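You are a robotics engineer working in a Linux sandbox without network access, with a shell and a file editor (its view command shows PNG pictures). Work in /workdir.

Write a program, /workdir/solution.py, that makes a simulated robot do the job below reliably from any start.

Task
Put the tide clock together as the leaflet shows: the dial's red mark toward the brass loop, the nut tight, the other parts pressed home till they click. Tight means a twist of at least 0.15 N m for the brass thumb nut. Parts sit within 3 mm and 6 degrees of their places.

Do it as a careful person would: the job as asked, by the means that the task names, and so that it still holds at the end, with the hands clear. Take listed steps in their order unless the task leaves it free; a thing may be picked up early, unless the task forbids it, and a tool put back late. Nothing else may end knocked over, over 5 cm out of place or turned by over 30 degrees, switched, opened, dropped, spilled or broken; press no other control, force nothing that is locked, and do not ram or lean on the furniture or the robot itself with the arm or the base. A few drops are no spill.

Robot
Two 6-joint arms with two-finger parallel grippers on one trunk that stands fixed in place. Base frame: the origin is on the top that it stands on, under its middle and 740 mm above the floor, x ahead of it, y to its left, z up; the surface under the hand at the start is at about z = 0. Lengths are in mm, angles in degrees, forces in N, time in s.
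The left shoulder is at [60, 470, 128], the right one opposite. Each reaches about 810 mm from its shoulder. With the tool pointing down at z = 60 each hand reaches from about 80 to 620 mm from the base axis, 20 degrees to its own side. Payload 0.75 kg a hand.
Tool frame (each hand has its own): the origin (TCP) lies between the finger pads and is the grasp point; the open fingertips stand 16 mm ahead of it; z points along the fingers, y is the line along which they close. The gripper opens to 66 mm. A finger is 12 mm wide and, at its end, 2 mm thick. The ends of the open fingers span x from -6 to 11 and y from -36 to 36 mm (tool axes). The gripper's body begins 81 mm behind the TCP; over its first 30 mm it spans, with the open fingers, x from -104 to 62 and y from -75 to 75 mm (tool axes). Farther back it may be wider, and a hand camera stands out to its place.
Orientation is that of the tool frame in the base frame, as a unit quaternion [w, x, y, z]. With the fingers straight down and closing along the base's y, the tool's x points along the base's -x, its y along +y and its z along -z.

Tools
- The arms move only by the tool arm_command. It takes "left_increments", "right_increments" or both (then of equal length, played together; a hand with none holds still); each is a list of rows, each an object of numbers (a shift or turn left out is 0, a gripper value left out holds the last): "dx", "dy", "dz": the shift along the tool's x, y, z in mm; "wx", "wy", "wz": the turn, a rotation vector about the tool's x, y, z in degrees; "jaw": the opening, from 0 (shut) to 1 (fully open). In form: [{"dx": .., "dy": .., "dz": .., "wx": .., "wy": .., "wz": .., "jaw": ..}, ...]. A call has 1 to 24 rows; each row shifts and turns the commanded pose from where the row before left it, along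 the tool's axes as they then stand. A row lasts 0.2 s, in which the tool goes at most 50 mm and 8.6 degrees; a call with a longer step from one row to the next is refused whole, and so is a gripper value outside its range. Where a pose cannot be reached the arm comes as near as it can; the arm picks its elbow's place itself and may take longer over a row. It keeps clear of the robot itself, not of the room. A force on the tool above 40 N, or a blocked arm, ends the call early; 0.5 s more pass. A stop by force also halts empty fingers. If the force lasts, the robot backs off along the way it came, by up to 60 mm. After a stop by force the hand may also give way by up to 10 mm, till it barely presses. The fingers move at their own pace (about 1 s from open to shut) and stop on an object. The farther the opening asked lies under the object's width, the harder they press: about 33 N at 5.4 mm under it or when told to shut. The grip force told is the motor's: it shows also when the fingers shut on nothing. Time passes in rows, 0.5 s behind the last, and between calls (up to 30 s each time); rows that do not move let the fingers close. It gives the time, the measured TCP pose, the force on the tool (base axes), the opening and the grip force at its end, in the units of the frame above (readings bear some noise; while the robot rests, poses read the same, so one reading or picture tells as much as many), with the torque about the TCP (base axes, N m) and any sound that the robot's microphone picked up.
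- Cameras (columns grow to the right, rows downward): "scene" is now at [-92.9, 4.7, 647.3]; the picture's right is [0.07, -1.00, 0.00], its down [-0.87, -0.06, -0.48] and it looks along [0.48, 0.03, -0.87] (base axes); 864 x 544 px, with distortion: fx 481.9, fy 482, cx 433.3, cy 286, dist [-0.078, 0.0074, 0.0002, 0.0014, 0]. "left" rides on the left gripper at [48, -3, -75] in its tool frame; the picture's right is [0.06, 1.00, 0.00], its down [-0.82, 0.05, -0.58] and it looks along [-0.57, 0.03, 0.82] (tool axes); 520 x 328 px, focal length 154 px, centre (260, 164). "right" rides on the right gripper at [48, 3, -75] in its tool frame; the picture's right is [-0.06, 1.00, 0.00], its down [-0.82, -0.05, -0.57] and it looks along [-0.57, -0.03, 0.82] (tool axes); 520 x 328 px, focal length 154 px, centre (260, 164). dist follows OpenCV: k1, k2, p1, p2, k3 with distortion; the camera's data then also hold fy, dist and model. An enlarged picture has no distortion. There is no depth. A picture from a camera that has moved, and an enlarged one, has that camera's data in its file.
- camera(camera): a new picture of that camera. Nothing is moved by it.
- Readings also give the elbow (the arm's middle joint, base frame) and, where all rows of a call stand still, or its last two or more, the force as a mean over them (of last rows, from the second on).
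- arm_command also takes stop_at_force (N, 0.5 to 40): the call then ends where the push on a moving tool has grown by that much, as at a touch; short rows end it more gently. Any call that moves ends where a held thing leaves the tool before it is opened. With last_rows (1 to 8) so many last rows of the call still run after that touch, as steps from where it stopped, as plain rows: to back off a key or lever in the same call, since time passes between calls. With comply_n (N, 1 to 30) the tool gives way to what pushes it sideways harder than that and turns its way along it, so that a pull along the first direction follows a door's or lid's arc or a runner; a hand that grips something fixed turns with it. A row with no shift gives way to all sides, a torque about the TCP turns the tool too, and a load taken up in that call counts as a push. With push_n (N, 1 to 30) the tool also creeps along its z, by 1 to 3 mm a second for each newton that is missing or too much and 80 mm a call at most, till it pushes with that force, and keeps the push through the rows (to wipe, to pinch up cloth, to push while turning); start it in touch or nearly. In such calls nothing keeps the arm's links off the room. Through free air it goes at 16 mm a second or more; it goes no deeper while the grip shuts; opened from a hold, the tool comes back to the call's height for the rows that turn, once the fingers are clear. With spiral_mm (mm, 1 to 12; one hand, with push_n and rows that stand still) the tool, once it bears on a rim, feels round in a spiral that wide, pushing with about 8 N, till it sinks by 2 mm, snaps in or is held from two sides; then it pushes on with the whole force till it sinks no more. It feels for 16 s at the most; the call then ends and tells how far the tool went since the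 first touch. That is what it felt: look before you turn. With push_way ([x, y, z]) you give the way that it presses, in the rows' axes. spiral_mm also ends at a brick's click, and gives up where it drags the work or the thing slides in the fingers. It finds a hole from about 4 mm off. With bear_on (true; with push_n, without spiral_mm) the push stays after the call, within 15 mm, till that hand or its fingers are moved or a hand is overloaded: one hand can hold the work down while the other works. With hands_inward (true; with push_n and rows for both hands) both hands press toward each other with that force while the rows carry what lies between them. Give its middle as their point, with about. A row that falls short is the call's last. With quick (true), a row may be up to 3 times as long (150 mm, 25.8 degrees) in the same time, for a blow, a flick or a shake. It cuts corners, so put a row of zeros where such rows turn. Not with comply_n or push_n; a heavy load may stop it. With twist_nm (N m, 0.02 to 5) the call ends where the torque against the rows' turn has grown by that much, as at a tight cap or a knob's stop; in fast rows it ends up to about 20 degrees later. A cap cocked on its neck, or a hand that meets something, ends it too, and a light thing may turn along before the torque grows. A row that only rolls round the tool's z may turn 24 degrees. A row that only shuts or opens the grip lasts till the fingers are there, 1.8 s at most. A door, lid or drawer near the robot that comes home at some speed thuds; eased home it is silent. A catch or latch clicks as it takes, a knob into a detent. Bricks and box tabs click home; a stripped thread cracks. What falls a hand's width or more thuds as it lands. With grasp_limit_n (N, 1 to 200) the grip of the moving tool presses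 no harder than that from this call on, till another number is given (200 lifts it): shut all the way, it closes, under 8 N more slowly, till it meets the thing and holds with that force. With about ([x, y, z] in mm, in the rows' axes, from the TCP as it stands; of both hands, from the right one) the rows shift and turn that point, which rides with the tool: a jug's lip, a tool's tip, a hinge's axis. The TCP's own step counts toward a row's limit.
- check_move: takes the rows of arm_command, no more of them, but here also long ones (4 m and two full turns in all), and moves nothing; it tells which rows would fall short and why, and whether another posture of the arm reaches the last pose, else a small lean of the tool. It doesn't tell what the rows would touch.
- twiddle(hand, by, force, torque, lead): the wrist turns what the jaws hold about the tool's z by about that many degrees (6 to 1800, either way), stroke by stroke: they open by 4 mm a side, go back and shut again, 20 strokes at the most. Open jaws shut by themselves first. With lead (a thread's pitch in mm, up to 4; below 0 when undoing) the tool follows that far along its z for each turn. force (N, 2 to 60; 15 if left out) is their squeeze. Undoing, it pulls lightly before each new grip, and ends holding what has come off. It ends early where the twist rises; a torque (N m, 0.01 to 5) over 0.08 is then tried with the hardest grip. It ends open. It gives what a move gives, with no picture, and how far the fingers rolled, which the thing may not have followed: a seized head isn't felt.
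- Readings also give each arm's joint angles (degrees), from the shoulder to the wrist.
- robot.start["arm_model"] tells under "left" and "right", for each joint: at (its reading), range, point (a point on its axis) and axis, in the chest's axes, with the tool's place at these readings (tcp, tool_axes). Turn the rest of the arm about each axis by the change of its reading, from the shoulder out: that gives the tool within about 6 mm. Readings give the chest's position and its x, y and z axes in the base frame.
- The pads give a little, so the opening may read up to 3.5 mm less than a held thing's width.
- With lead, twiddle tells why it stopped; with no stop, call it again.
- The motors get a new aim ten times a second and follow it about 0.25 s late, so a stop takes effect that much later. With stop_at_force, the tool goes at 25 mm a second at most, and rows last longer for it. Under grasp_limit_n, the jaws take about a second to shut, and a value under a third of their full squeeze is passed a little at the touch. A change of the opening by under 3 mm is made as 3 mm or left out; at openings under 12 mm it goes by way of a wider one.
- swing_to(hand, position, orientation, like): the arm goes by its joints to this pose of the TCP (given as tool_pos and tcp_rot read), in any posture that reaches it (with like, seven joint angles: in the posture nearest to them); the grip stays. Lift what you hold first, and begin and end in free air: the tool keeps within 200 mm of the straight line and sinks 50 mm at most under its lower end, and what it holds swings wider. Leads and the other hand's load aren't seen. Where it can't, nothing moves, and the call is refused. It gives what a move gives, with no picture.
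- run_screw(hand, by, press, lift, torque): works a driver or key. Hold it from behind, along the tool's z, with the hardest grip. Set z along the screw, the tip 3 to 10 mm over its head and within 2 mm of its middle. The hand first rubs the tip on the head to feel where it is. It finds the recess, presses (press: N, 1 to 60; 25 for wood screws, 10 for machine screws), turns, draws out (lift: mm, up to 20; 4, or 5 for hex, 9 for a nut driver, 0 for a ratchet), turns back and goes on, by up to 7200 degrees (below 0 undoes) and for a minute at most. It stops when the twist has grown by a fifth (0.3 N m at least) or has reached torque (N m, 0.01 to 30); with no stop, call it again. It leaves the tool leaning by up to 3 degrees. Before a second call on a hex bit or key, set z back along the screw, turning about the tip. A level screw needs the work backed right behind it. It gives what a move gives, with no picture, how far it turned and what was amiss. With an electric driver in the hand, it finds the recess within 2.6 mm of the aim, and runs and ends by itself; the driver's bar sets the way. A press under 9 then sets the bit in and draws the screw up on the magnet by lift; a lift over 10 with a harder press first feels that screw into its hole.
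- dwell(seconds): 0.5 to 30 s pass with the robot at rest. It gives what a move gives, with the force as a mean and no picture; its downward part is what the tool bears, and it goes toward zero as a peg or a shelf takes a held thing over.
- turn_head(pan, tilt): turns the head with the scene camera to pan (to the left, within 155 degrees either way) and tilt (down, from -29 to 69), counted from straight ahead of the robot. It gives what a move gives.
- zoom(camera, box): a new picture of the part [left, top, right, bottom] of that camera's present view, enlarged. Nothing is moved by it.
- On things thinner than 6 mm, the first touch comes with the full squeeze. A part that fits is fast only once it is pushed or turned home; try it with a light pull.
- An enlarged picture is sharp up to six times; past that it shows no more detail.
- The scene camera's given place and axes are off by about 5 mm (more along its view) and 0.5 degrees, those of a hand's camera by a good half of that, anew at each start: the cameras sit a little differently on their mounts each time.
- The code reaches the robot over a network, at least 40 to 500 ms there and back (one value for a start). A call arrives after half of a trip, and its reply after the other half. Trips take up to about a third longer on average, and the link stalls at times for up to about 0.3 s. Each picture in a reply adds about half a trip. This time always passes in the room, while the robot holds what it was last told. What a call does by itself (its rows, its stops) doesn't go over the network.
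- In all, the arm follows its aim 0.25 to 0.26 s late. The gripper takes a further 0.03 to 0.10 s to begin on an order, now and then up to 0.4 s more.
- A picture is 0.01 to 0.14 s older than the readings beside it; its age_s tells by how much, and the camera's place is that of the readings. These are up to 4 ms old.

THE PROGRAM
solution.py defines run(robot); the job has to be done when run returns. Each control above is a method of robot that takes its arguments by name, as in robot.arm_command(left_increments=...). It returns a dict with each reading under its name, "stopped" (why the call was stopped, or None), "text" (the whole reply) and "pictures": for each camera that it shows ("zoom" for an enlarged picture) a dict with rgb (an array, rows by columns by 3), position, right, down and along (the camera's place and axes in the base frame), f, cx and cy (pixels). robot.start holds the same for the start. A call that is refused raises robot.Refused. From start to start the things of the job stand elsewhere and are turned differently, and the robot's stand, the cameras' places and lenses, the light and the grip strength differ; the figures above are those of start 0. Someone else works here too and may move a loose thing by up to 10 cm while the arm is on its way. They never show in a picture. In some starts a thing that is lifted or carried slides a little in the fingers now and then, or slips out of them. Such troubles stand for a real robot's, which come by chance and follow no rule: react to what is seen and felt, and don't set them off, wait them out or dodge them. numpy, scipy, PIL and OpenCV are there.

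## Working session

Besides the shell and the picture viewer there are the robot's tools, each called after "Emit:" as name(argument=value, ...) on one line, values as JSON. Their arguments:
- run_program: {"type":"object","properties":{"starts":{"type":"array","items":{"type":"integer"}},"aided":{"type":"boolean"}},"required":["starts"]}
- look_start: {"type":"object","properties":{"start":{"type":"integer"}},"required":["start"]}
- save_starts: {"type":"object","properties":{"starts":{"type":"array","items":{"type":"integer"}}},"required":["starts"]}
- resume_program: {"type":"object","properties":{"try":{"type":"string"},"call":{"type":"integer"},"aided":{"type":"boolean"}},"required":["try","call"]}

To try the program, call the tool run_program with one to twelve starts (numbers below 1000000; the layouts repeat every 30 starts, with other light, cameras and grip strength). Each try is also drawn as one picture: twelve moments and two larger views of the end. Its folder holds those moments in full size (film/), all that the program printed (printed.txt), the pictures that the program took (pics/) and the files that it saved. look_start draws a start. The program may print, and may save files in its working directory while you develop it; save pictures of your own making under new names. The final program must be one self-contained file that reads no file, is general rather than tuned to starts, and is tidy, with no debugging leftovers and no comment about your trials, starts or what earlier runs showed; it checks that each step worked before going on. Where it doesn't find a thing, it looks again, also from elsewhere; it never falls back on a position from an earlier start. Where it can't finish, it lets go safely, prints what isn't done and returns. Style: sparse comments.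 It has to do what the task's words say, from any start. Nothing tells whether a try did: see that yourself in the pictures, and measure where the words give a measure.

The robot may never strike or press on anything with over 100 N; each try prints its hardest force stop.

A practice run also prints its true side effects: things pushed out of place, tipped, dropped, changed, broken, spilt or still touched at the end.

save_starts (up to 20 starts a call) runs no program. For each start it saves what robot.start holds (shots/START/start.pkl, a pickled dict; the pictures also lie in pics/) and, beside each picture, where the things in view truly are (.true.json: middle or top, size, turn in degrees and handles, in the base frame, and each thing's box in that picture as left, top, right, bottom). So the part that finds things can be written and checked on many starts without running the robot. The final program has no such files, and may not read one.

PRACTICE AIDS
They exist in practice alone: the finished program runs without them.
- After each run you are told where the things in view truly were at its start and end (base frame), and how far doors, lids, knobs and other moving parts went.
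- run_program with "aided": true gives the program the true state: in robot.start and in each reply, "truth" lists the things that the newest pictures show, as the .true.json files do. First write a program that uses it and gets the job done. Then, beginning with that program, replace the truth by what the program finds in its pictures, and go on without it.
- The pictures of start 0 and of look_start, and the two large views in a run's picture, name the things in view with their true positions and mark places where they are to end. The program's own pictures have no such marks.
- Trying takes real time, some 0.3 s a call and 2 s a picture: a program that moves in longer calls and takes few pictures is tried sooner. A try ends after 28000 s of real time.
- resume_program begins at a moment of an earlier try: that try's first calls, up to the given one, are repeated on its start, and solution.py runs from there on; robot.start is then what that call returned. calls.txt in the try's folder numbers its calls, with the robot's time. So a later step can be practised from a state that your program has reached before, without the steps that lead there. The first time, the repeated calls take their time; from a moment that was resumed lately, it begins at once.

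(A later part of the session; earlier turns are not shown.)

View /workdir/v/a.png

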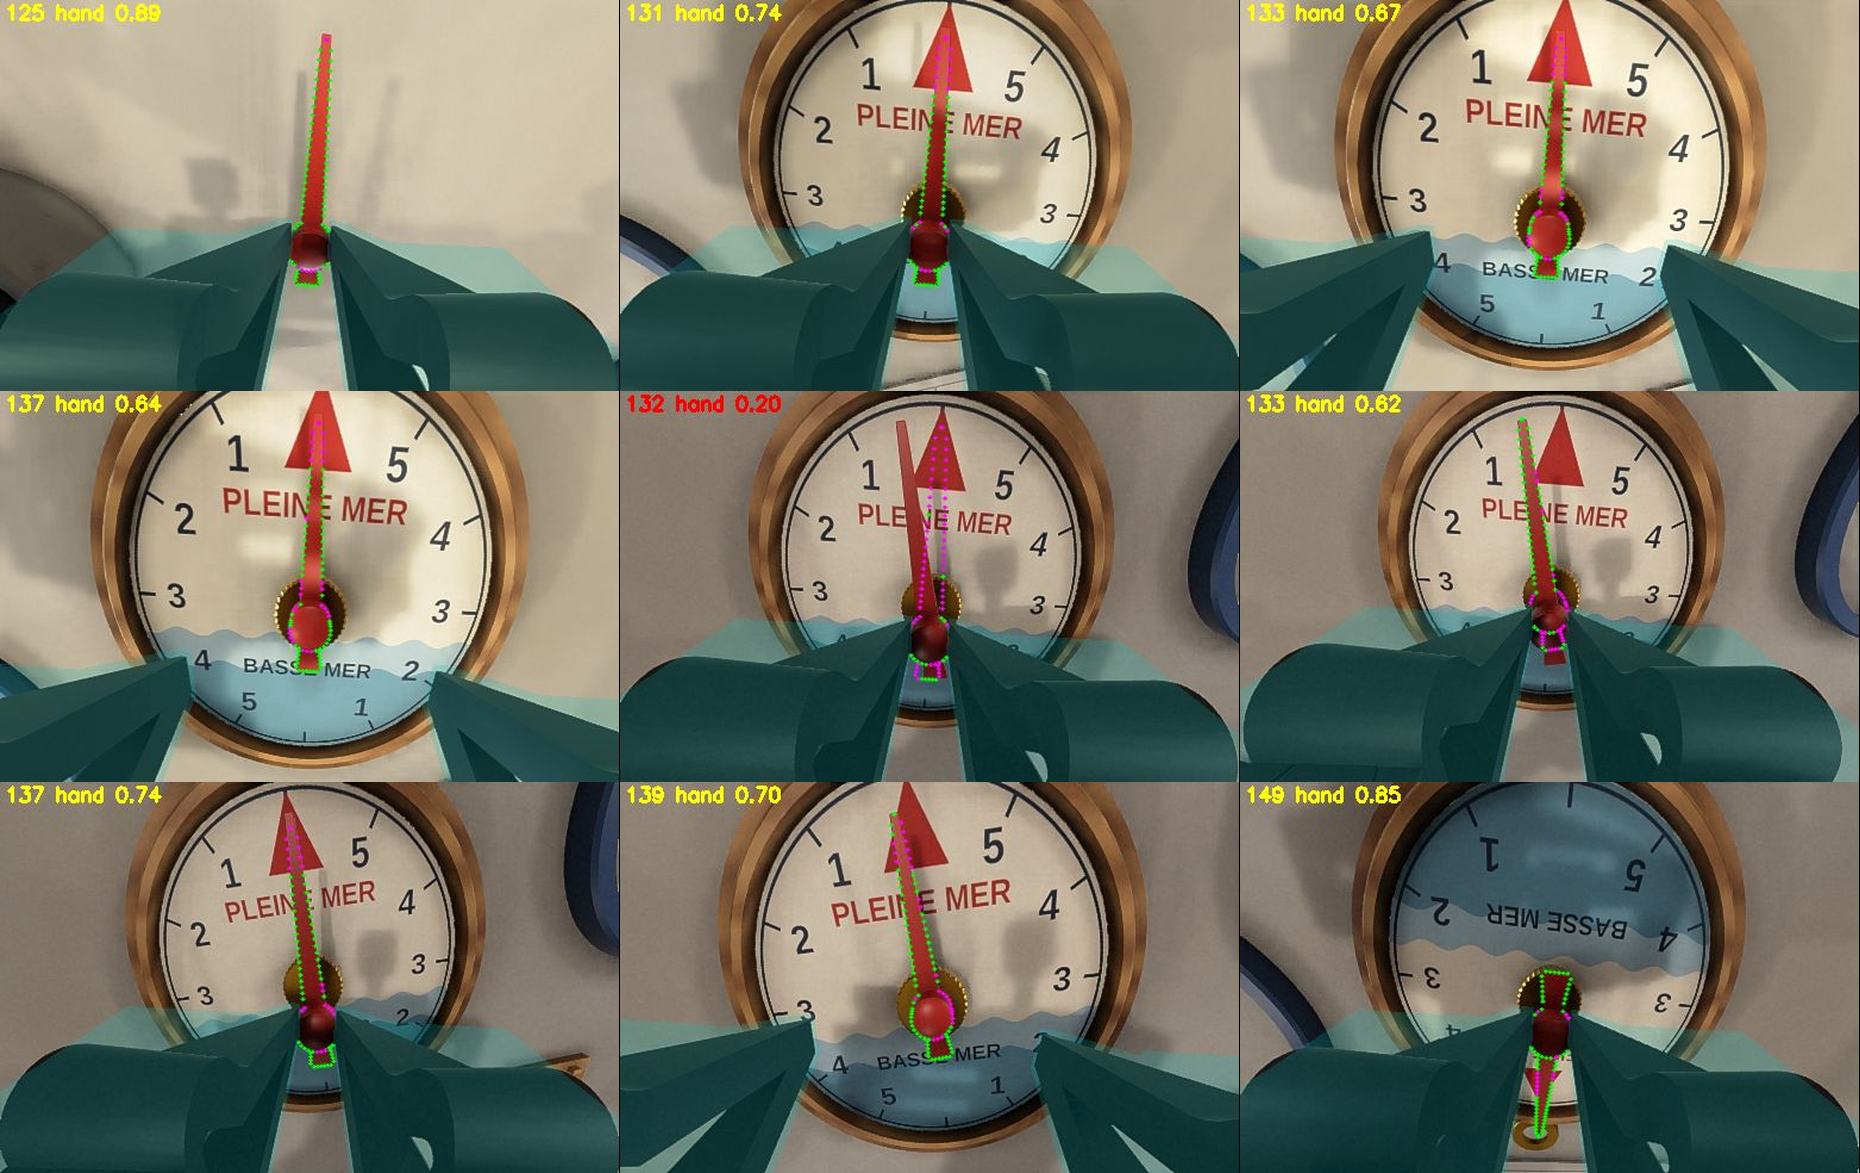

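```bash
cd /workdir && awk '/===== rim/,/## press/' runs/029_start2/printed.txt | cut -c1-165 | sed -n 7,200p | awk '/^      step/{n++; if (n%1==0) print substr($0,7,75); next} {print}' | head -130
```

```text
  ## bring rim call 514 t 716
    plan rim [ 398. -138.] -> [393. 111.] cost 4.1 right lean 18 twists [26, 60] span 584
  ## pick right rim  call 514 t 716
    look 143 right rim sup 0.99 mark 0.99 n 106 chi 2 [-0.2 0.9 0.0 | 0.1 0.0 -0.1] at [ 397.8 -137.5    0. ] -0.1  TRUE [ 396. -141.    0.] -88.0 0
    look 144 right rim sup 0.87 mark 0.87 n 71 chi 1 [0.3 -0.1 -0.1 | -0.1 -0.0 -0.0] at [ 398.4 -138.4   -0. ] -0.0  TRUE [ 396. -141.    0.] -88.0 0
step 521 r [0.7 0.2 1.0 | 0.2 -0.0 -0.3] z 27.5 F [-0.2 -0.1  0.5]
step 522 r [0.2 0.8 -0.0 | 0.0 0.0 0.0] z 24.5 F [-0.1 -0.3  0.8]
step 523 r [-0.3 0.8 -0.8 | 0.2 0.1 -0.1] z 23.7 F [2.5 1.4 0.1]
step 524 r [-0.2 -0.1 -0.9 | -0.2 -0.1 0.0] z 23.6 F [ 1.9  2.6 -1.3]
    grasp rim 10.7 [-0.3 0.1 -0.1 | 0.2 -0.0 -0.2]
    look 145 scene rim sup 0.97 mark 0.97 n 143 chi 2 [-4.0 -0.4 1.4 | 0.8 0.3 2.7] at [ 392.8 -141.    18. ] 1.2  TRUE [ 390. -144.   14.] -87.0 3
    look 146 right rim sup 0.71 mark 0.71 n 49 chi 5 [-0.5 0.2 0.6 | 0.3 0.1 0.3] at [ 392.3 -140.8   18.5] 1.4  TRUE [ 391. -143.   14.] -87.0 3
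    held True [3.4 1.1 -3.0 | -1.9 0.0 -2.5] w 10.4
  ## insert right rim call 528 t 737
  ## approach right rim call 528 t 737
    look 147 right dial sup 0.96 mark 1.00 n 78 chi 2 [-0.0 0.7 -0.2 | 0.1 0.0 -0.1] at [393.1 111.9  28.6] 65.1  TRUE [391. 108.  29.] 65.0 0
    look 148 right case sup 1.00 mark -1.00 n 9 chi 0 [0.0 0.0 -0.1 | -0.0 -0.0 0.0] at [393.6 111.1  -0.2] 64.9 BAD TRUE [392. 108.   0.] 65.0 0
    look 149 scene rim sup 0.98 mark 0.98 n 121 chi 30 [-4.5 -2.3 -6.2 | -3.7 0.1 3.1] at [389.6 107.7  77.1] -12.1  TRUE [390. 106.  66.] -101.0 4
    look 150 right rim sup 0.41 mark 0.41 n 56 chi 11 [0.3 -0.1 -1.2 | -0.2 -0.1 -0.2] at [390.1 107.8  76. ] -12.4 BAD TRUE [390. 106.  66.] -101.0 4
    held True [6.1 -1.6 4.2 | 2.6 0.4 -4.1] w 9.4
    look 151 right dial sup 0.89 mark 1.00 n 61 chi 3 [-0.1 -0.1 -0.2 | 0.1 0.1 -0.2] at [393.  110.9  28.6] 64.9  TRUE [391. 108.  29.] 65.0 0
    look 152 right case sup 0.00 mark -1.00 n 0 chi 0 [0.0 0.0 0.0 | 0.0 0.0 0.0] at [393.5 110.6  -0.1] 64.8 BAD TRUE [392. 108.   0.] 65.0 0
    look 153 scene rim sup 0.98 mark 0.98 n 124 chi 7 [0.2 0.3 -0.8 | 0.1 -0.0 -0.1] at [395.9 110.7  44.7] -15.3  TRUE [396. 109.  41.] -104.0 0
    look 154 right rim sup 0.42 mark 0.42 n 57 chi 17 [1.2 0.5 -1.6 | 0.0 -0.2 -0.8] at [397.1 111.2  43.2] -16.2 BAD TRUE [396. 109.  41.] -104.0 0
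    held True [-0.0 0.1 0.7 | 0.0 -0.1 0.2] w 9.4
step 539 r [0.8 -0.5 0.4 | -0.3 0.4 -0.0] z 44.3 F [ 1.   2.3 -0.6]
step 540 r [-0.6 -0.8 0.1 | -0.5 0.4 -0.1] z 44.0 F [-0.7 -1.2 -1. ]
step 541 r [0.4 -0.8 0.6 | -0.6 0.1 0.0] z 44.4 F [-0.3  0.1 -0.7]
step 542 r [1.2 1.6 1.7 | -0.0 -0.3 0.1] z 45.6 F [ 1.9  3.4 -0.5]
step 543 r [-0.5 -0.7 -1.0 | -0.6 0.2 0.0] z 42.8 F [ 2.4  0.9 -0.7]
step 544 r [-1.1 -0.4 -1.4 | -0.4 0.3 -0.1] z 42.5 F [ 2.9  4.3 -1. ]
step 545 r [-1.1 -0.4 -1.8 | -0.2 -0.1 0.1] z 42.0 F [ 2.   5.3 -1.9]
step 546 r [-0.7 -0.3 0.5 | 0.0 -0.2 -0.0] z 44.4 F [ 1.9  3.  -1.6]
step 547 r [-0.1 -0.4 0.9 | 0.0 -0.3 -0.2] z 44.8 F [1.7 1.9 0.8]
step 548 r [-0.3 -0.8 1.9 | -0.0 -0.0 -0.4] z 44.2 F [-2.6 -5.2 -1.1]
step 549 r [0.8 1.4 3.6 | 0.5 -0.4 -0.2] z 45.3 F [-0.4 -2.1 -1. ]
step 550 r [-1.0 -1.6 -0.6 | -0.5 -0.1 -0.0] z 42.3 F [-1.6 -3.9 -0.3]
step 551 r [0.4 -0.3 2.0 | -0.1 -0.0 -0.2] z 41.8 F [-3.3 -5.5  1.5]
step 552 r [0.5 0.2 1.7 | -0.3 -0.4 0.1] z 41.0 F [-3.4 -5.2  1.4]
step 553 r [0.9 0.1 2.4 | -0.1 -0.4 -0.1] z 40.9 F [-2.6 -4.7  4.4]
step 554 r [0.8 0.1 2.6 | -0.1 -0.3 0.0] z 41.0 F [-3.4 -4.6  3.3]
step 555 r [1.0 0.2 2.4 | -0.1 -0.3 -0.1] z 40.9 F [-3.2 -8.   3.3]
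step 556 r [1.2 0.3 2.4 | -0.1 -0.1 -0.2] z 40.8 F [-3.1 -7.2  4.4]
step 557 r [1.1 0.1 2.3 | -0.2 -0.2 -0.1] z 40.6 F [-2.1 -4.1  4.6]
step 559 r [-0.2 -0.3 -2.5 | -0.1 0.1 -0.1] z 40.5 F [-1.7 -3.5 -1.8]
    look 155 right dial sup 0.87 mark 1.00 n 68 chi 13 [1.4 0.4 -0.2 | -0.0 -0.0 -0.0] at [394.5 111.3  28.5] 64.9  TRUE [392. 108.  29.] 65.0 0
    look 156 right case sup 1.00 mark -1.00 n 8 chi 0 [0.0 -0.0 0.0 | -0.0 -0.0 0.0] at [394.3 111.   -0.1] 64.8 BAD TRUE [393. 109.   0.] 65.0 0
    look 157 scene rim sup 0.98 mark 0.98 n 122 chi 5 [-0.7 0.2 0.4 | 0.8 0.8 0.3] at [393.1 110.6  41. ] -15.0  TRUE [393. 108.  36.] -103.0 1
    look 158 right rim sup 0.54 mark 0.54 n 56 chi 14 [0.6 0.4 -1.5 | 0.1 -0.2 -0.5] at [393.7 111.1  39.6] -15.5  TRUE [393. 108.  36.] -103.0 1
    held True [0.2 0.5 0.8 | -0.7 0.6 0.6] w 9.4
step 563 r [-0.8 0.0 -2.1 | 0.3 0.2 0.0] z 41.0 F [ 1.7  2.8 -1.5]
step 564 r [-0.5 0.2 -2.0 | 0.2 0.0 0.1] z 41.2 F [-0.5  2.8 -0.7]
step 565 r [-0.2 0.1 -1.6 | 0.2 -0.1 0.1] z 41.5 F [-0.6 -0.2 -1.1]
step 566 r [0.1 0.4 -0.9 | 0.3 -0.1 -0.1] z 42.3 F [-0.5  0.5 -2.5]
step 567 r [0.3 0.7 1.1 | 0.2 -0.1 -0.1] z 40.9 F [-3.7 -5.7 -0.1]
step 568 r [0.1 0.8 2.5 | 0.3 -0.2 -0.0] z 40.9 F [ 0.4 -0.6  0.7]
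step 569 r [0.1 0.8 2.3 | 0.3 -0.2 -0.0] z 40.7 F [ 0.1 -2.2  2. ]
step 570 r [0.3 0.9 1.6 | 0.3 -0.2 0.1] z 39.8 F [0.  0.7 5.7]
step 571 r [0.4 0.8 2.4 | 0.2 -0.2 -0.0] z 39.7 F [-1.3 -2.4  2.7]
step 572 r [0.3 0.7 2.5 | 0.2 -0.1 -0.1] z 39.8 F [-1.  -0.9  2.9]
step 573 r [0.4 0.8 1.9 | -0.2 -0.1 -0.2] z 39.2 F [-3.1 -4.9  2.1]
step 574 r [0.3 0.7 2.5 | -0.2 -0.1 -0.2] z 39.2 F [-1.6 -1.7  3.2]
step 575 r [0.3 0.8 2.4 | -0.1 -0.1 -0.2] z 39.1 F [-0.5 -2.2  5.6]
step 576 r [0.5 0.9 2.4 | -0.1 -0.1 -0.2] z 39.0 F [-0.7 -1.9  4.9]
step 578 r [-0.5 -0.2 -2.3 | 0.0 0.1 0.0] z 39.2 F [ 1.   1.6 -0.9]
    look 159 right dial sup 0.88 mark 1.00 n 69 chi 6 [0.5 0.7 0.2 | 0.1 0.0 0.1] at [394.6 111.9  28.9] 65.0  TRUE [393. 109.  29.] 65.0 0
    look 160 right case sup 1.00 mark -1.00 n 8 chi 0 [0.0 -0.0 0.0 | -0.0 -0.0 -0.0] at [394.8 111.4  -0.1] 64.9 BAD TRUE [394. 109.   0.] 65.0 0
    look 161 scene rim sup 0.98 mark 0.98 n 121 chi 2 [0.0 0.3 0.4 | 0.5 0.5 -0.2] at [394.5 111.7  39.6] -15.5  TRUE [394. 109.  37.] -102.0 1
    look 162 right rim sup 0.69 mark 0.69 n 54 chi 9 [-0.1 0.0 -0.7 | 0.2 -0.1 0.1] at [394.4 111.8  38.9] -15.4  TRUE [394. 109.  37.] -102.0 1
    held True [0.0 0.3 0.1 | -0.5 0.4 0.4] w 9.4
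step 582 r [-0.7 0.4 -2.8 | 0.1 0.2 -0.2] z 38.8 F [ 1.6  3.1 -0.8]
step 583 r [-1.1 0.2 -2.5 | 0.1 0.3 0.1] z 39.0 F [ 2.6  3.8 -1.3]
step 584 r [-0.6 1.1 -1.7 | 0.0 -0.1 0.2] z 39.8 F [ 0.3  3.2 -1.1]
step 585 r [-0.8 0.8 -1.4 | 0.0 -0.1 0.2] z 40.1 F [ 2.7  5.4 -0.7]
step 586 r [-1.0 0.2 -0.6 | 0.0 -0.2 0.1] z 40.9 F [ 3.3  8.5 -0.6]
step 587 r [-0.9 0.4 -0.9 | 0.2 -0.1 -0.1] z 40.6 F [ 2.6  6.3 -1.3]
step 588 r [-0.9 0.5 -1.2 | 0.2 -0.2 0.0] z 40.3 F [ 3.6  8.2 -0.1]
step 589 r [-1.0 0.5 -1.1 | 0.2 -0.2 0.0] z 40.4 F [ 1.7  6.2 -1.8]
step 590 r [-1.0 0.5 -0.9 | 0.2 -0.2 0.0] z 40.6 F [-0.1  4.8 -3. ]
step 591 r [-1.0 0.5 -0.8 | 0.2 -0.2 0.0] z 40.7 F [ 2.3  7.6 -1.2]
step 592 r [-1.2 -0.3 -0.6 | 0.1 -0.1 0.0] z 40.9 F [-0.4  2.7 -1.7]
step 593 r [-0.8 -0.3 -0.3 | 0.1 -0.1 -0.1] z 41.3 F [-2.1  1.9 -2.1]
step 594 r [-0.5 0.3 1.9 | 0.3 -0.1 -0.0] z 40.6 F [-2.4 -1.2 -0.1]
step 595 r [-0.4 -0.2 1.9 | 0.3 -0.1 -0.1] z 40.0 F [-2.3 -1.5  0.1]
step 596 r [-0.3 0.1 1.6 | 0.2 -0.2 0.0] z 39.1 F [-3.4 -0.5  2.4]
step 597 r [0.1 0.2 2.4 | 0.2 -0.3 0.0] z 39.0 F [-2.9 -2.4  3.8]
step 598 r [0.8 0.2 2.1 | 0.2 -0.3 -0.1] z 38.6 F [-3.7 -3.6  4.6]
step 600 r [-0.2 -0.3 -2.5 | -0.1 0.1 -0.0] z 38.5 F [ 0.2  2.7 -0.7]
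    look 163 right dial sup 0.87 mark 1.00 n 68 chi 3 [0.4 -0.3 0.1 | 0.0 0.1 -0.1] at [395.1 111.5  28.9] 64.9  TRUE [393. 108.  29.] 65.0 0
    look 164 right case sup 0.88 mark -1.00 n 8 chi 0 [-0.0 -0.1 0.0 | -0.0 0.0 -0.0] at [395.3 111.2  -0.1] 64.8 BAD TRUE [394. 108.   0.] 65.0 0
    look 165 scene rim sup 0.98 mark 0.98 n 121 chi 4 [-0.7 -0.1 0.9 | 0.8 0.9 0.3] at [395.1 110.6  39.3] -14.9  TRUE [394. 108.  36.] -102.0 1
    look 166 right rim sup 0.68 mark 0.68 n 53 chi 4 [0.0 0.1 -0.1 | 0.2 -0.1 -0.0] at [395.1 110.7  39.2] -15.0  TRUE [394. 108.  36.] -102.0 1
    held True [0.3 0.2 -1.0 | -0.9 0.8 0.1] w 9.4
step 604 r [-0.3 -0.6 -0.9 | 1.1 0.6 0.0] z 40.2 F [-3.5 -2.5 -1.4]
step 605 r [0.1 -0.3 -0.9 | 1.0 0.4 0.1] z 40.2 F [-0.2  1.5 -0.9]
step 606 r [0.1 -0.6 1.7 | 0.8 0.2 0.2] z 39.4 F [-3.6 -4.2  3.4]
step 607 r [0.5 -0.8 1.6 | 0.6 0.1 0.3] z 38.5 F [-3.5 -5.6  3.7]
step 608 r [1.5 -0.4 2.7 | 0.8 -0.1 -0.0] z 38.7 F [-2.5 -2.2  6.4]
step 609 r [1.6 -0.4 2.6 | 0.9 -0.3 0.1] z 38.8 F [-2.4 -2.7  7. ]
step 611 r [-0.1 -0.4 -2.7 | -0.1 0.1 -0.0] z 38.5 F [-1.2  1.6 -0.4]
    look 167 right dial sup 0.85 mark 1.00 n 62 chi 1 [-0.0 -0.2 0.1 | 0.1 0.0 0.1] at [395.  111.2  28.9] 65.0  TRUE [393. 108.  29.] 65.0 0
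    look 168 right case sup 0.88 mark -1.00 n 8 chi 0 [-0.0 -0.1 0.0 | -0.0 0.0 -0.0] at [395.4 110.9  -0.2] 64.9 BAD TRUE [394. 108.   0.] 65.0 0
    look 169 scene rim sup 0.99 mark 0.99 n 121 chi 3 [-1.8 0.1 1.1 | 0.7 1.3 0.9] at [395.5 110.8  39.5] -14.2  TRUE [394. 108.  35.] -101.0 2
    look 170 right rim sup 0.69 mark 0.69 n 54 chi 6 [-0.4 -0.0 0.3 | 0.2 -0.0 0.3] at [395.1 110.8  39.8] -13.9  TRUE [394. 108.  35.] -101.0 2
    held True [1.5 0.2 -2.0 | -1.2 1.3 -0.7] w 9.4
step 615 r [-0.3 -0.2 -2.4 | 0.2 0.1 -0.1] z 39.0 F [-3.9 -4.  -0.9]
step 616 r [-0.1 0.2 -2.1 | 0.1 -0.1 -0.0] z 39.2 F [ 2.8  4.9 -0.8]
step 617 r [-0.1 -0.1 -2.7 | 0.2 -0.1 0.1] z 38.6 F [ 3.2  8.  -0.1]
step 618 r [-0.5 -0.4 -2.4 | 0.3 0.0 0.0] z 38.9 F [ 2.3  6.7 -1.4]
step 619 r [-0.9 -0.2 -2.0 | 0.4 0.1 0.1] z 39.4 F [-0.2  3.5 -1.2]
step 620 r [-0.7 -0.2 -1.6 | 0.4 0.0 0.0] z 39.7 F [-0.2  3.1 -1.4]
step 621 r [-0.5 0.0 -1.0 | 0.5 -0.0 0.1] z 40.3 F [ 1.   5.7 -1.3]
step 622 r [0.1 0.4 1.7 | 0.5 -0.2 0.0] z 39.5 F [-1.7  0.6  0.6]
step 623 r [-0.0 -0.0 2.2 | 0.4 -0.2 0.0] z 39.2 F [-3.4 -3.3 -0.2]
step 624 r [-0.0 -0.0 2.1 | 0.4 -0.2 0.0] z 38.8 F [-2.9 -1.9  1.5]
step 625 r [0.0 0.1 2.4 | 0.4 -0.3 0.0] z 38.7 F [-3.7 -1.4  1.7]
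step 626 r [1.0 0.5 2.4 | 0.5 -0.6 0.0] z 38.6 F [-2.7 -3.5  4.3]
step 627 r [0.9 -0.0 2.2 | 0.4 -0.5 0.0] z 38.4 F [-1.9 -0.5  5.1]
step 629 r [-0.3 -0.3 -2.8 | -0.2 0.0 -0.0] z 37.9 F [ 0.1  2.4 -1.1]
    look 171 right dial sup 0.85 mark 1.00 n 65 chi 1 [0.1 0.1 -0.1 | -0.0 0.0 -0.0] at [395.2 111.3  28.7] 65.0  TRUE [393. 108.  29.] 65.0 0
    look 172 right case sup 0.00 mark -1.00 n 0 chi 0 [0.0 0.0 0.0 | 0.0 0.0 0.0] at [395.6 111.   -0.2] 64.9 BAD TRUE [394. 108.   0.] 65.0 0
    look 173 scene rim sup 0.96 mark 0.96 n 116 chi 2 [0.7 0.1 0.6 | 0.4 1.0 -0.7] at [395.3 110.4  38.5] -15.7  TRUE [394. 108.  36.] -102.0 1
    look 174 right rim sup 0.69 mark 0.69 n 52 chi 7 [0.4 -0.1 -0.9 | -0.1 0.0 -0.3] at [395.7 110.4  37.7] -16.1  TRUE [394. 108.  37.] -102.0 1
    held True [-0.9 0.2 0.5 | 0.1 0.9 1.1] w 9.1
step 633 r [-1.3 0.1 -2.4 | -0.0 -0.1 -0.1] z 38.5 F [-0.5  3.2 -1.8]
step 634 r [-1.1 -0.0 -1.9 | -0.1 -0.2 -0.1] z 39.0 F [-2.6  1.9 -2.4]
step 635 r [-0.8 0.0 -0.4 | -0.1 -0.2 -0.2] z 40.5 F [-0.5  0.8 -1.4]
step 636 r [-0.5 0.4 0.3 | 0.0 -0.3 -0.2] z 41.2 F [-2.8 -1.9 -2.1]
step 637 r [0.7 0.6 2.9 | 0.1 -0.6 -0.2] z 41.6 F [-3.2 -0.8  0.3]
step 638 r [0.6 0.4 1.9 | -0.0 -0.6 0.0] z 41.0 F [-1.1  1.   0.6]
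```

```bash
cd /workdir && awk '/===== rim/,/## press/' runs/029_start10/printed.txt | cut -c1-165 | sed -n 7,200p | awk '/^      step/{n++; if (n%3==0) print substr($0,7,75); next} {print}' | head -75
```

```text
  ## bring rim call 458 t 527
    plan rim [ 401. -197.] -> [393.  21.] cost 0.2 right lean 0 twists [30, 45] span 556
  ## pick right rim  call 458 t 527
    look 110 right rim sup 0.99 mark 0.99 n 128 chi 1 [-0.1 0.2 0.2 | 0.1 0.0 0.0] at [ 401.  -197.     0.2] 0.0  TRUE [ 403. -197.    0.] -87.0 0
    look 111 right rim sup 0.87 mark 0.87 n 77 chi 1 [-0.0 -0.1 -0.1 | 0.0 0.0 0.0] at [ 401.1 -197.4   -0.1] 0.0  TRUE [ 403. -197.    0.] -87.0 0
step 467 r [0.4 -0.0 -0.0 | -0.3 0.3 0.2] z 22.8 F [ 1.   0.5 -0.2]
    grasp rim 10.6 [0.1 -0.2 -0.2 | -0.2 0.4 0.1]
    look 112 scene rim sup 0.99 mark 0.99 n 149 chi 1 [-4.6 0.3 0.6 | 0.4 0.2 3.2] at [ 394.2 -199.7   16.6] 3.3  TRUE [ 397. -199.   10.] -84.0 4
    look 113 right rim sup 0.67 mark 0.67 n 46 chi 3 [-0.0 -0.0 0.4 | 0.2 -0.0 0.0] at [ 394.2 -199.7   17. ] 3.4  TRUE [ 397. -199.   10.] -84.0 4
    held True [4.6 0.2 -0.8 | -0.5 0.2 -3.2] w 10.3
  ## insert right rim call 471 t 542
  ## approach right rim call 471 t 542
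    look 114 right dial sup 1.00 mark -1.00 n 56 chi 2 [0.3 -0.3 0.1 | 0.1 0.0 0.0] at [394.1  20.4  29. ] -93.6  TRUE [396.  21.  29.] -94.0 0
    look 115 right case sup 0.69 mark -1.00 n 36 chi 1 [0.0 0.0 -0.1 | -0.0 -0.0 -0.0] at [393.3  20.5  -0.1] -94.0  TRUE [395.  21.   0.] -94.0 0
    look 116 scene rim sup 0.95 mark 0.95 n 139 chi 1 [-0.4 -0.2 -0.4 | -0.5 -0.1 0.2] at [391.6  22.9  83.1] 6.5  TRUE [394.  23.  81.] -81.0 1
    look 117 right rim sup 0.71 mark 0.71 n 48 chi 2 [-0.1 0.0 0.4 | 0.1 0.0 0.1] at [391.5  22.9  83.5] 6.6  TRUE [394.  24.  81.] -81.0 1
    held True [0.4 -0.1 0.2 | 0.4 -0.1 -0.3] w 10.3
    look 118 right dial sup 0.93 mark -1.00 n 55 chi 1 [0.1 0.1 -0.1 | -0.0 0.1 -0.0] at [394.   20.6  28.8] -93.6  TRUE [396.  21.  29.] -94.0 0
    look 119 right case sup 0.67 mark -1.00 n 15 chi 1 [0.0 -0.1 -0.1 | -0.0 -0.0 0.0] at [393.3  20.4  -0. ] -94.0 BAD TRUE [395.  21.   0.] -94.0 0
    look 120 scene rim sup 0.96 mark 0.96 n 140 chi 0 [-0.3 -0.2 -0.1 | -0.1 -0.0 0.2] at [392.5  22.5  49.6] 6.3  TRUE [395.  23.  48.] -82.0 1
    look 121 right rim sup 0.67 mark 0.67 n 48 chi 2 [0.3 0.1 0.2 | 0.1 -0.0 -0.2] at [392.8  22.5  49.8] 6.2  TRUE [395.  23.  48.] -82.0 1
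    held True [0.1 -0.0 0.0 | 0.1 -0.1 -0.1] w 10.2
step 484 r [0.9 -0.7 0.2 | 0.1 0.0 -0.0] z 44.3 F [ 0.4 -0.5 -0.6]
step 487 r [0.3 0.0 2.1 | 0.1 0.0 0.1] z 44.0 F [-1.5 -1.  -0.3]
step 490 r [-0.0 0.2 1.6 | -0.3 0.4 0.1] z 38.8 F [-2.3 -3.7  1.2]
step 493 r [0.8 0.5 2.4 | -0.3 0.4 0.1] z 37.6 F [-3.2 -5.6  4.7]
  ## release right rim call 494 t 566
  ## withdraw right rim call 496 t 568
    look 122 right case sup 0.48 mark 0.81 n 27 chi 1 [0.3 0.1 -0.0 | -0.0 0.0 -0.1] at [393.5  20.4   0. ] -94.2 BAD TRUE [395.  21.   0.] -94.0 0
    look 123 right case sup 0.58 mark 0.65 n 26 chi 6 [1.7 12.6 0.0 | 0.0 -0.0 -7.6] at [394.9  33.    0. ] -101.6  TRUE [395.  21.   0.] -94.0 0
    look 124 right rim sup 0.25 mark 0.25 n 101 chi 30 [1.7 -2.2 -1.8 | -3.9 0.4 0.2] at [397.4  31.1  35.2] -1.3 BAD TRUE [395.  21.  37.] -81.0 0
    look 125 right rim sup 0.81 mark 0.81 n 98 chi 7 [-2.3 -13.0 -0.3 | -0.0 0.2 0.1] at [393.4  20.3  36.7] -1.4  TRUE [395.  21.  37.] -81.0 0
  ## locate case call 506 t 578
    look 126 scene case sup 0.28 mark 0.73 n 82 chi 12 [-0.1 -1.3 0.0 | -0.0 0.0 0.9] at [394.7  31.4   0. ] -100.6 BAD TRUE [395.  21.   0.] -94.0 0
    look 127 scene case sup 0.85 mark 0.77 n 55 chi 6 [-1.7 -12.6 -0.0 | -0.0 -0.0 7.5] at [393.1  20.2   0. ] -94.0  TRUE [395.  21.   0.] -94.0 0
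  ## bring rim call 508 t 578
    plan rim [394.   8.] -> [393.  20.] cost 0.1 left lean 0 twists [32, 32] span 534
  ## pick left rim  call 508 t 578
    look 128 left rim sup 0.10 mark 0.10 n 98 chi 15 [2.4 1.4 -0.3 | 0.1 0.2 0.0] at [395.9   9.2  36.4] 6.1 BAD TRUE [395.  21.  37.] -81.0 0
    look 129 left rim sup 0.81 mark 0.81 n 93 chi 6 [-0.4 12.0 0.9 | 0.5 -0.2 -0.0] at [393.1  19.8  37.6] 6.1  TRUE [395.  21.  37.] -81.0 0
    look 130 left rim sup 0.68 mark 0.68 n 78 chi 4 [0.2 0.5 0.0 | -0.1 0.1 -0.2] at [393.3  20.3  37.6] 5.8  TRUE [395.  21.  37.] -81.0 0
step 517 l [0.6 0.8 -0.0 | 0.2 -0.3 0.3] z 73.5 F [ 0.9 -1.6 -1.7]
step 520 l [-0.8 0.2 1.7 | 0.3 -0.2 0.1] z 72.6 F [-1.4  3.   1.7]
step 523 l [-0.6 -0.3 -0.2 | 0.6 0.1 0.1] z 65.7 F [-2.   3.3 -0.2]
step 526 l [-0.8 0.4 -0.9 | 0.9 0.3 0.1] z 59.6 F [-1.3  1.2  1.2]
    grasp rim 10.2 [0.2 0.8 -0.8 | 1.0 0.1 0.3]
    look 131 scene rim sup 0.00 mark -1.00 n 0 chi 0 [0.0 0.0 0.0 | 0.0 0.0 0.0] at [392.   23.3  37.3] 6.0 BAD TRUE [395.  21.  35.] -83.0 2
    look 132 left rim sup 0.76 mark 0.76 n 58 chi 1 [0.3 -3.0 2.5 | -0.9 -1.7 -1.9] at [392.4  20.4  39.8] 4.1  TRUE [395.  21.  35.] -83.0 2
    held True [-2.8 0.5 -2.6 | -1.8 -0.8 1.8] w 9.9
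  ## insert left rim call 531 t 604
  ## approach left rim call 531 t 604
    look 133 left dial sup 0.97 mark 1.00 n 72 chi 1 [-0.3 -0.0 0.0 | 0.0 -0.0 -0.2] at [393.5  20.3  29. ] -93.8  TRUE [395.  21.  29.] -94.0 0
    look 134 left case sup 0.90 mark 0.94 n 73 chi 1 [-0.2 -0.0 0.1 | -0.0 -0.0 0.0] at [392.8  20.3   0.1] -94.1  TRUE [395.  21.   0.] -94.0 0
    look 135 scene rim sup 0.00 mark -1.00 n 0 chi 0 [0.0 0.0 0.0 | 0.0 0.0 0.0] at [393.2  18.3  84.4] 5.8 BAD TRUE [395.  18.  68.] -82.0 5
    look 136 left rim sup 0.57 mark 0.57 n 74 chi 18 [-1.0 -0.5 -6.9 | 0.5 4.8 -0.4] at [392.3  17.8  77.5] 5.4  TRUE [395.  18.  68.] -82.0 5
    held True [-0.6 -1.1 6.8 | 4.7 0.3 0.5] w 9.7
    look 137 left dial sup 0.95 mark 1.00 n 83 chi 0 [-0.2 -0.0 -0.1 | 0.0 0.0 0.0] at [393.3  20.4  28.9] -93.6  TRUE [395.  21.  29.] -94.0 0
    look 138 left case sup 0.76 mark 0.64 n 50 chi 2 [-0.2 -0.0 0.0 | 0.0 0.0 0.0] at [392.6  20.3   0. ] -94.1  TRUE [395.  21.   0.] -94.0 0
    look 139 scene rim sup 0.00 mark -1.00 n 0 chi 0 [0.0 0.0 0.0 | 0.0 0.0 0.0] at [392.7  19.6  48.5] 6.0 BAD TRUE [395.  20.  47.] -82.0 0
    look 140 left rim sup 0.70 mark 0.70 n 77 chi 1 [-0.1 -0.1 -0.8 | -0.1 0.4 -0.1] at [392.7  19.5  47.7] 6.0  TRUE [395.  20.  47.] -82.0 0
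    held True [-0.2 -0.2 0.8 | 0.4 -0.1 0.1] w 9.7
step 543 l [0.4 0.3 2.5 | 0.1 0.1 0.0] z 46.5 F [-1.4  1.5  0.2]
step 546 l [-0.3 1.5 -0.1 | 0.3 0.2 0.1] z 43.9 F [-0.1  1.3  0. ]
step 549 l [-0.2 0.7 -0.6 | 0.3 0.2 -0.1] z 40.4 F [-0.7  1.6  1.4]
step 552 l [-0.1 -0.1 2.1 | 0.1 0.3 0.2] z 39.5 F [-1.9  2.6  7. ]
    look 141 left dial sup 0.96 mark 1.00 n 85 chi 3 [0.3 0.4 0.2 | -0.0 -0.0 0.0] at [393.6  20.8  29.2] -93.6  TRUE [395.  21.  29.] -94.0 0
    look 142 left case sup 0.59 mark 0.25 n 32 chi 1 [-0.1 -0.0 0.0 | 0.0 -0.0 0.0] at [392.8  20.6   0.1] -94.0  TRUE [395.  21.   0.] -94.0 0
    look 143 scene rim sup 0.00 mark -1.00 n 0 chi 0 [0.0 0.0 0.0 | 0.0 0.0 0.0] at [392.7  20.5  40.4] 6.3 BAD TRUE [395.  21.  37.] -82.0 1
    look 144 left rim sup 0.59 mark 0.59 n 78 chi 5 [-0.1 -0.2 -0.7 | -0.4 0.1 -0.1] at [392.6  20.3  39.7] 6.2  TRUE [395.  21.  37.] -82.0 1
    held True [-0.2 -0.1 0.6 | 0.1 -0.4 0.0] w 9.1
step 559 l [-0.6 -0.0 -2.0 | -0.1 -0.1 -0.1] z 40.0 F [ 1.4 -5.8 -0.6]
step 562 l [-0.3 -0.9 -0.6 | -0.5 -0.0 0.0] z 41.4 F [ 0.3 -1.8 -1.1]
step 565 l [-0.8 -0.5 2.5 | -0.3 -0.1 -0.0] z 39.9 F [-0.9  3.4  4.3]
step 568 l [-0.6 -0.6 2.4 | -0.3 -0.1 -0.0] z 39.7 F [-1.6  2.2  6.1]
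    look 145 left dial sup 0.97 mark 1.00 n 87 chi 2 [-0.1 -0.3 0.1 | 0.0 -0.0 -0.3] at [393.4  20.5  29. ] -93.8  TRUE [395.  21.  29.] -94.0 0
```

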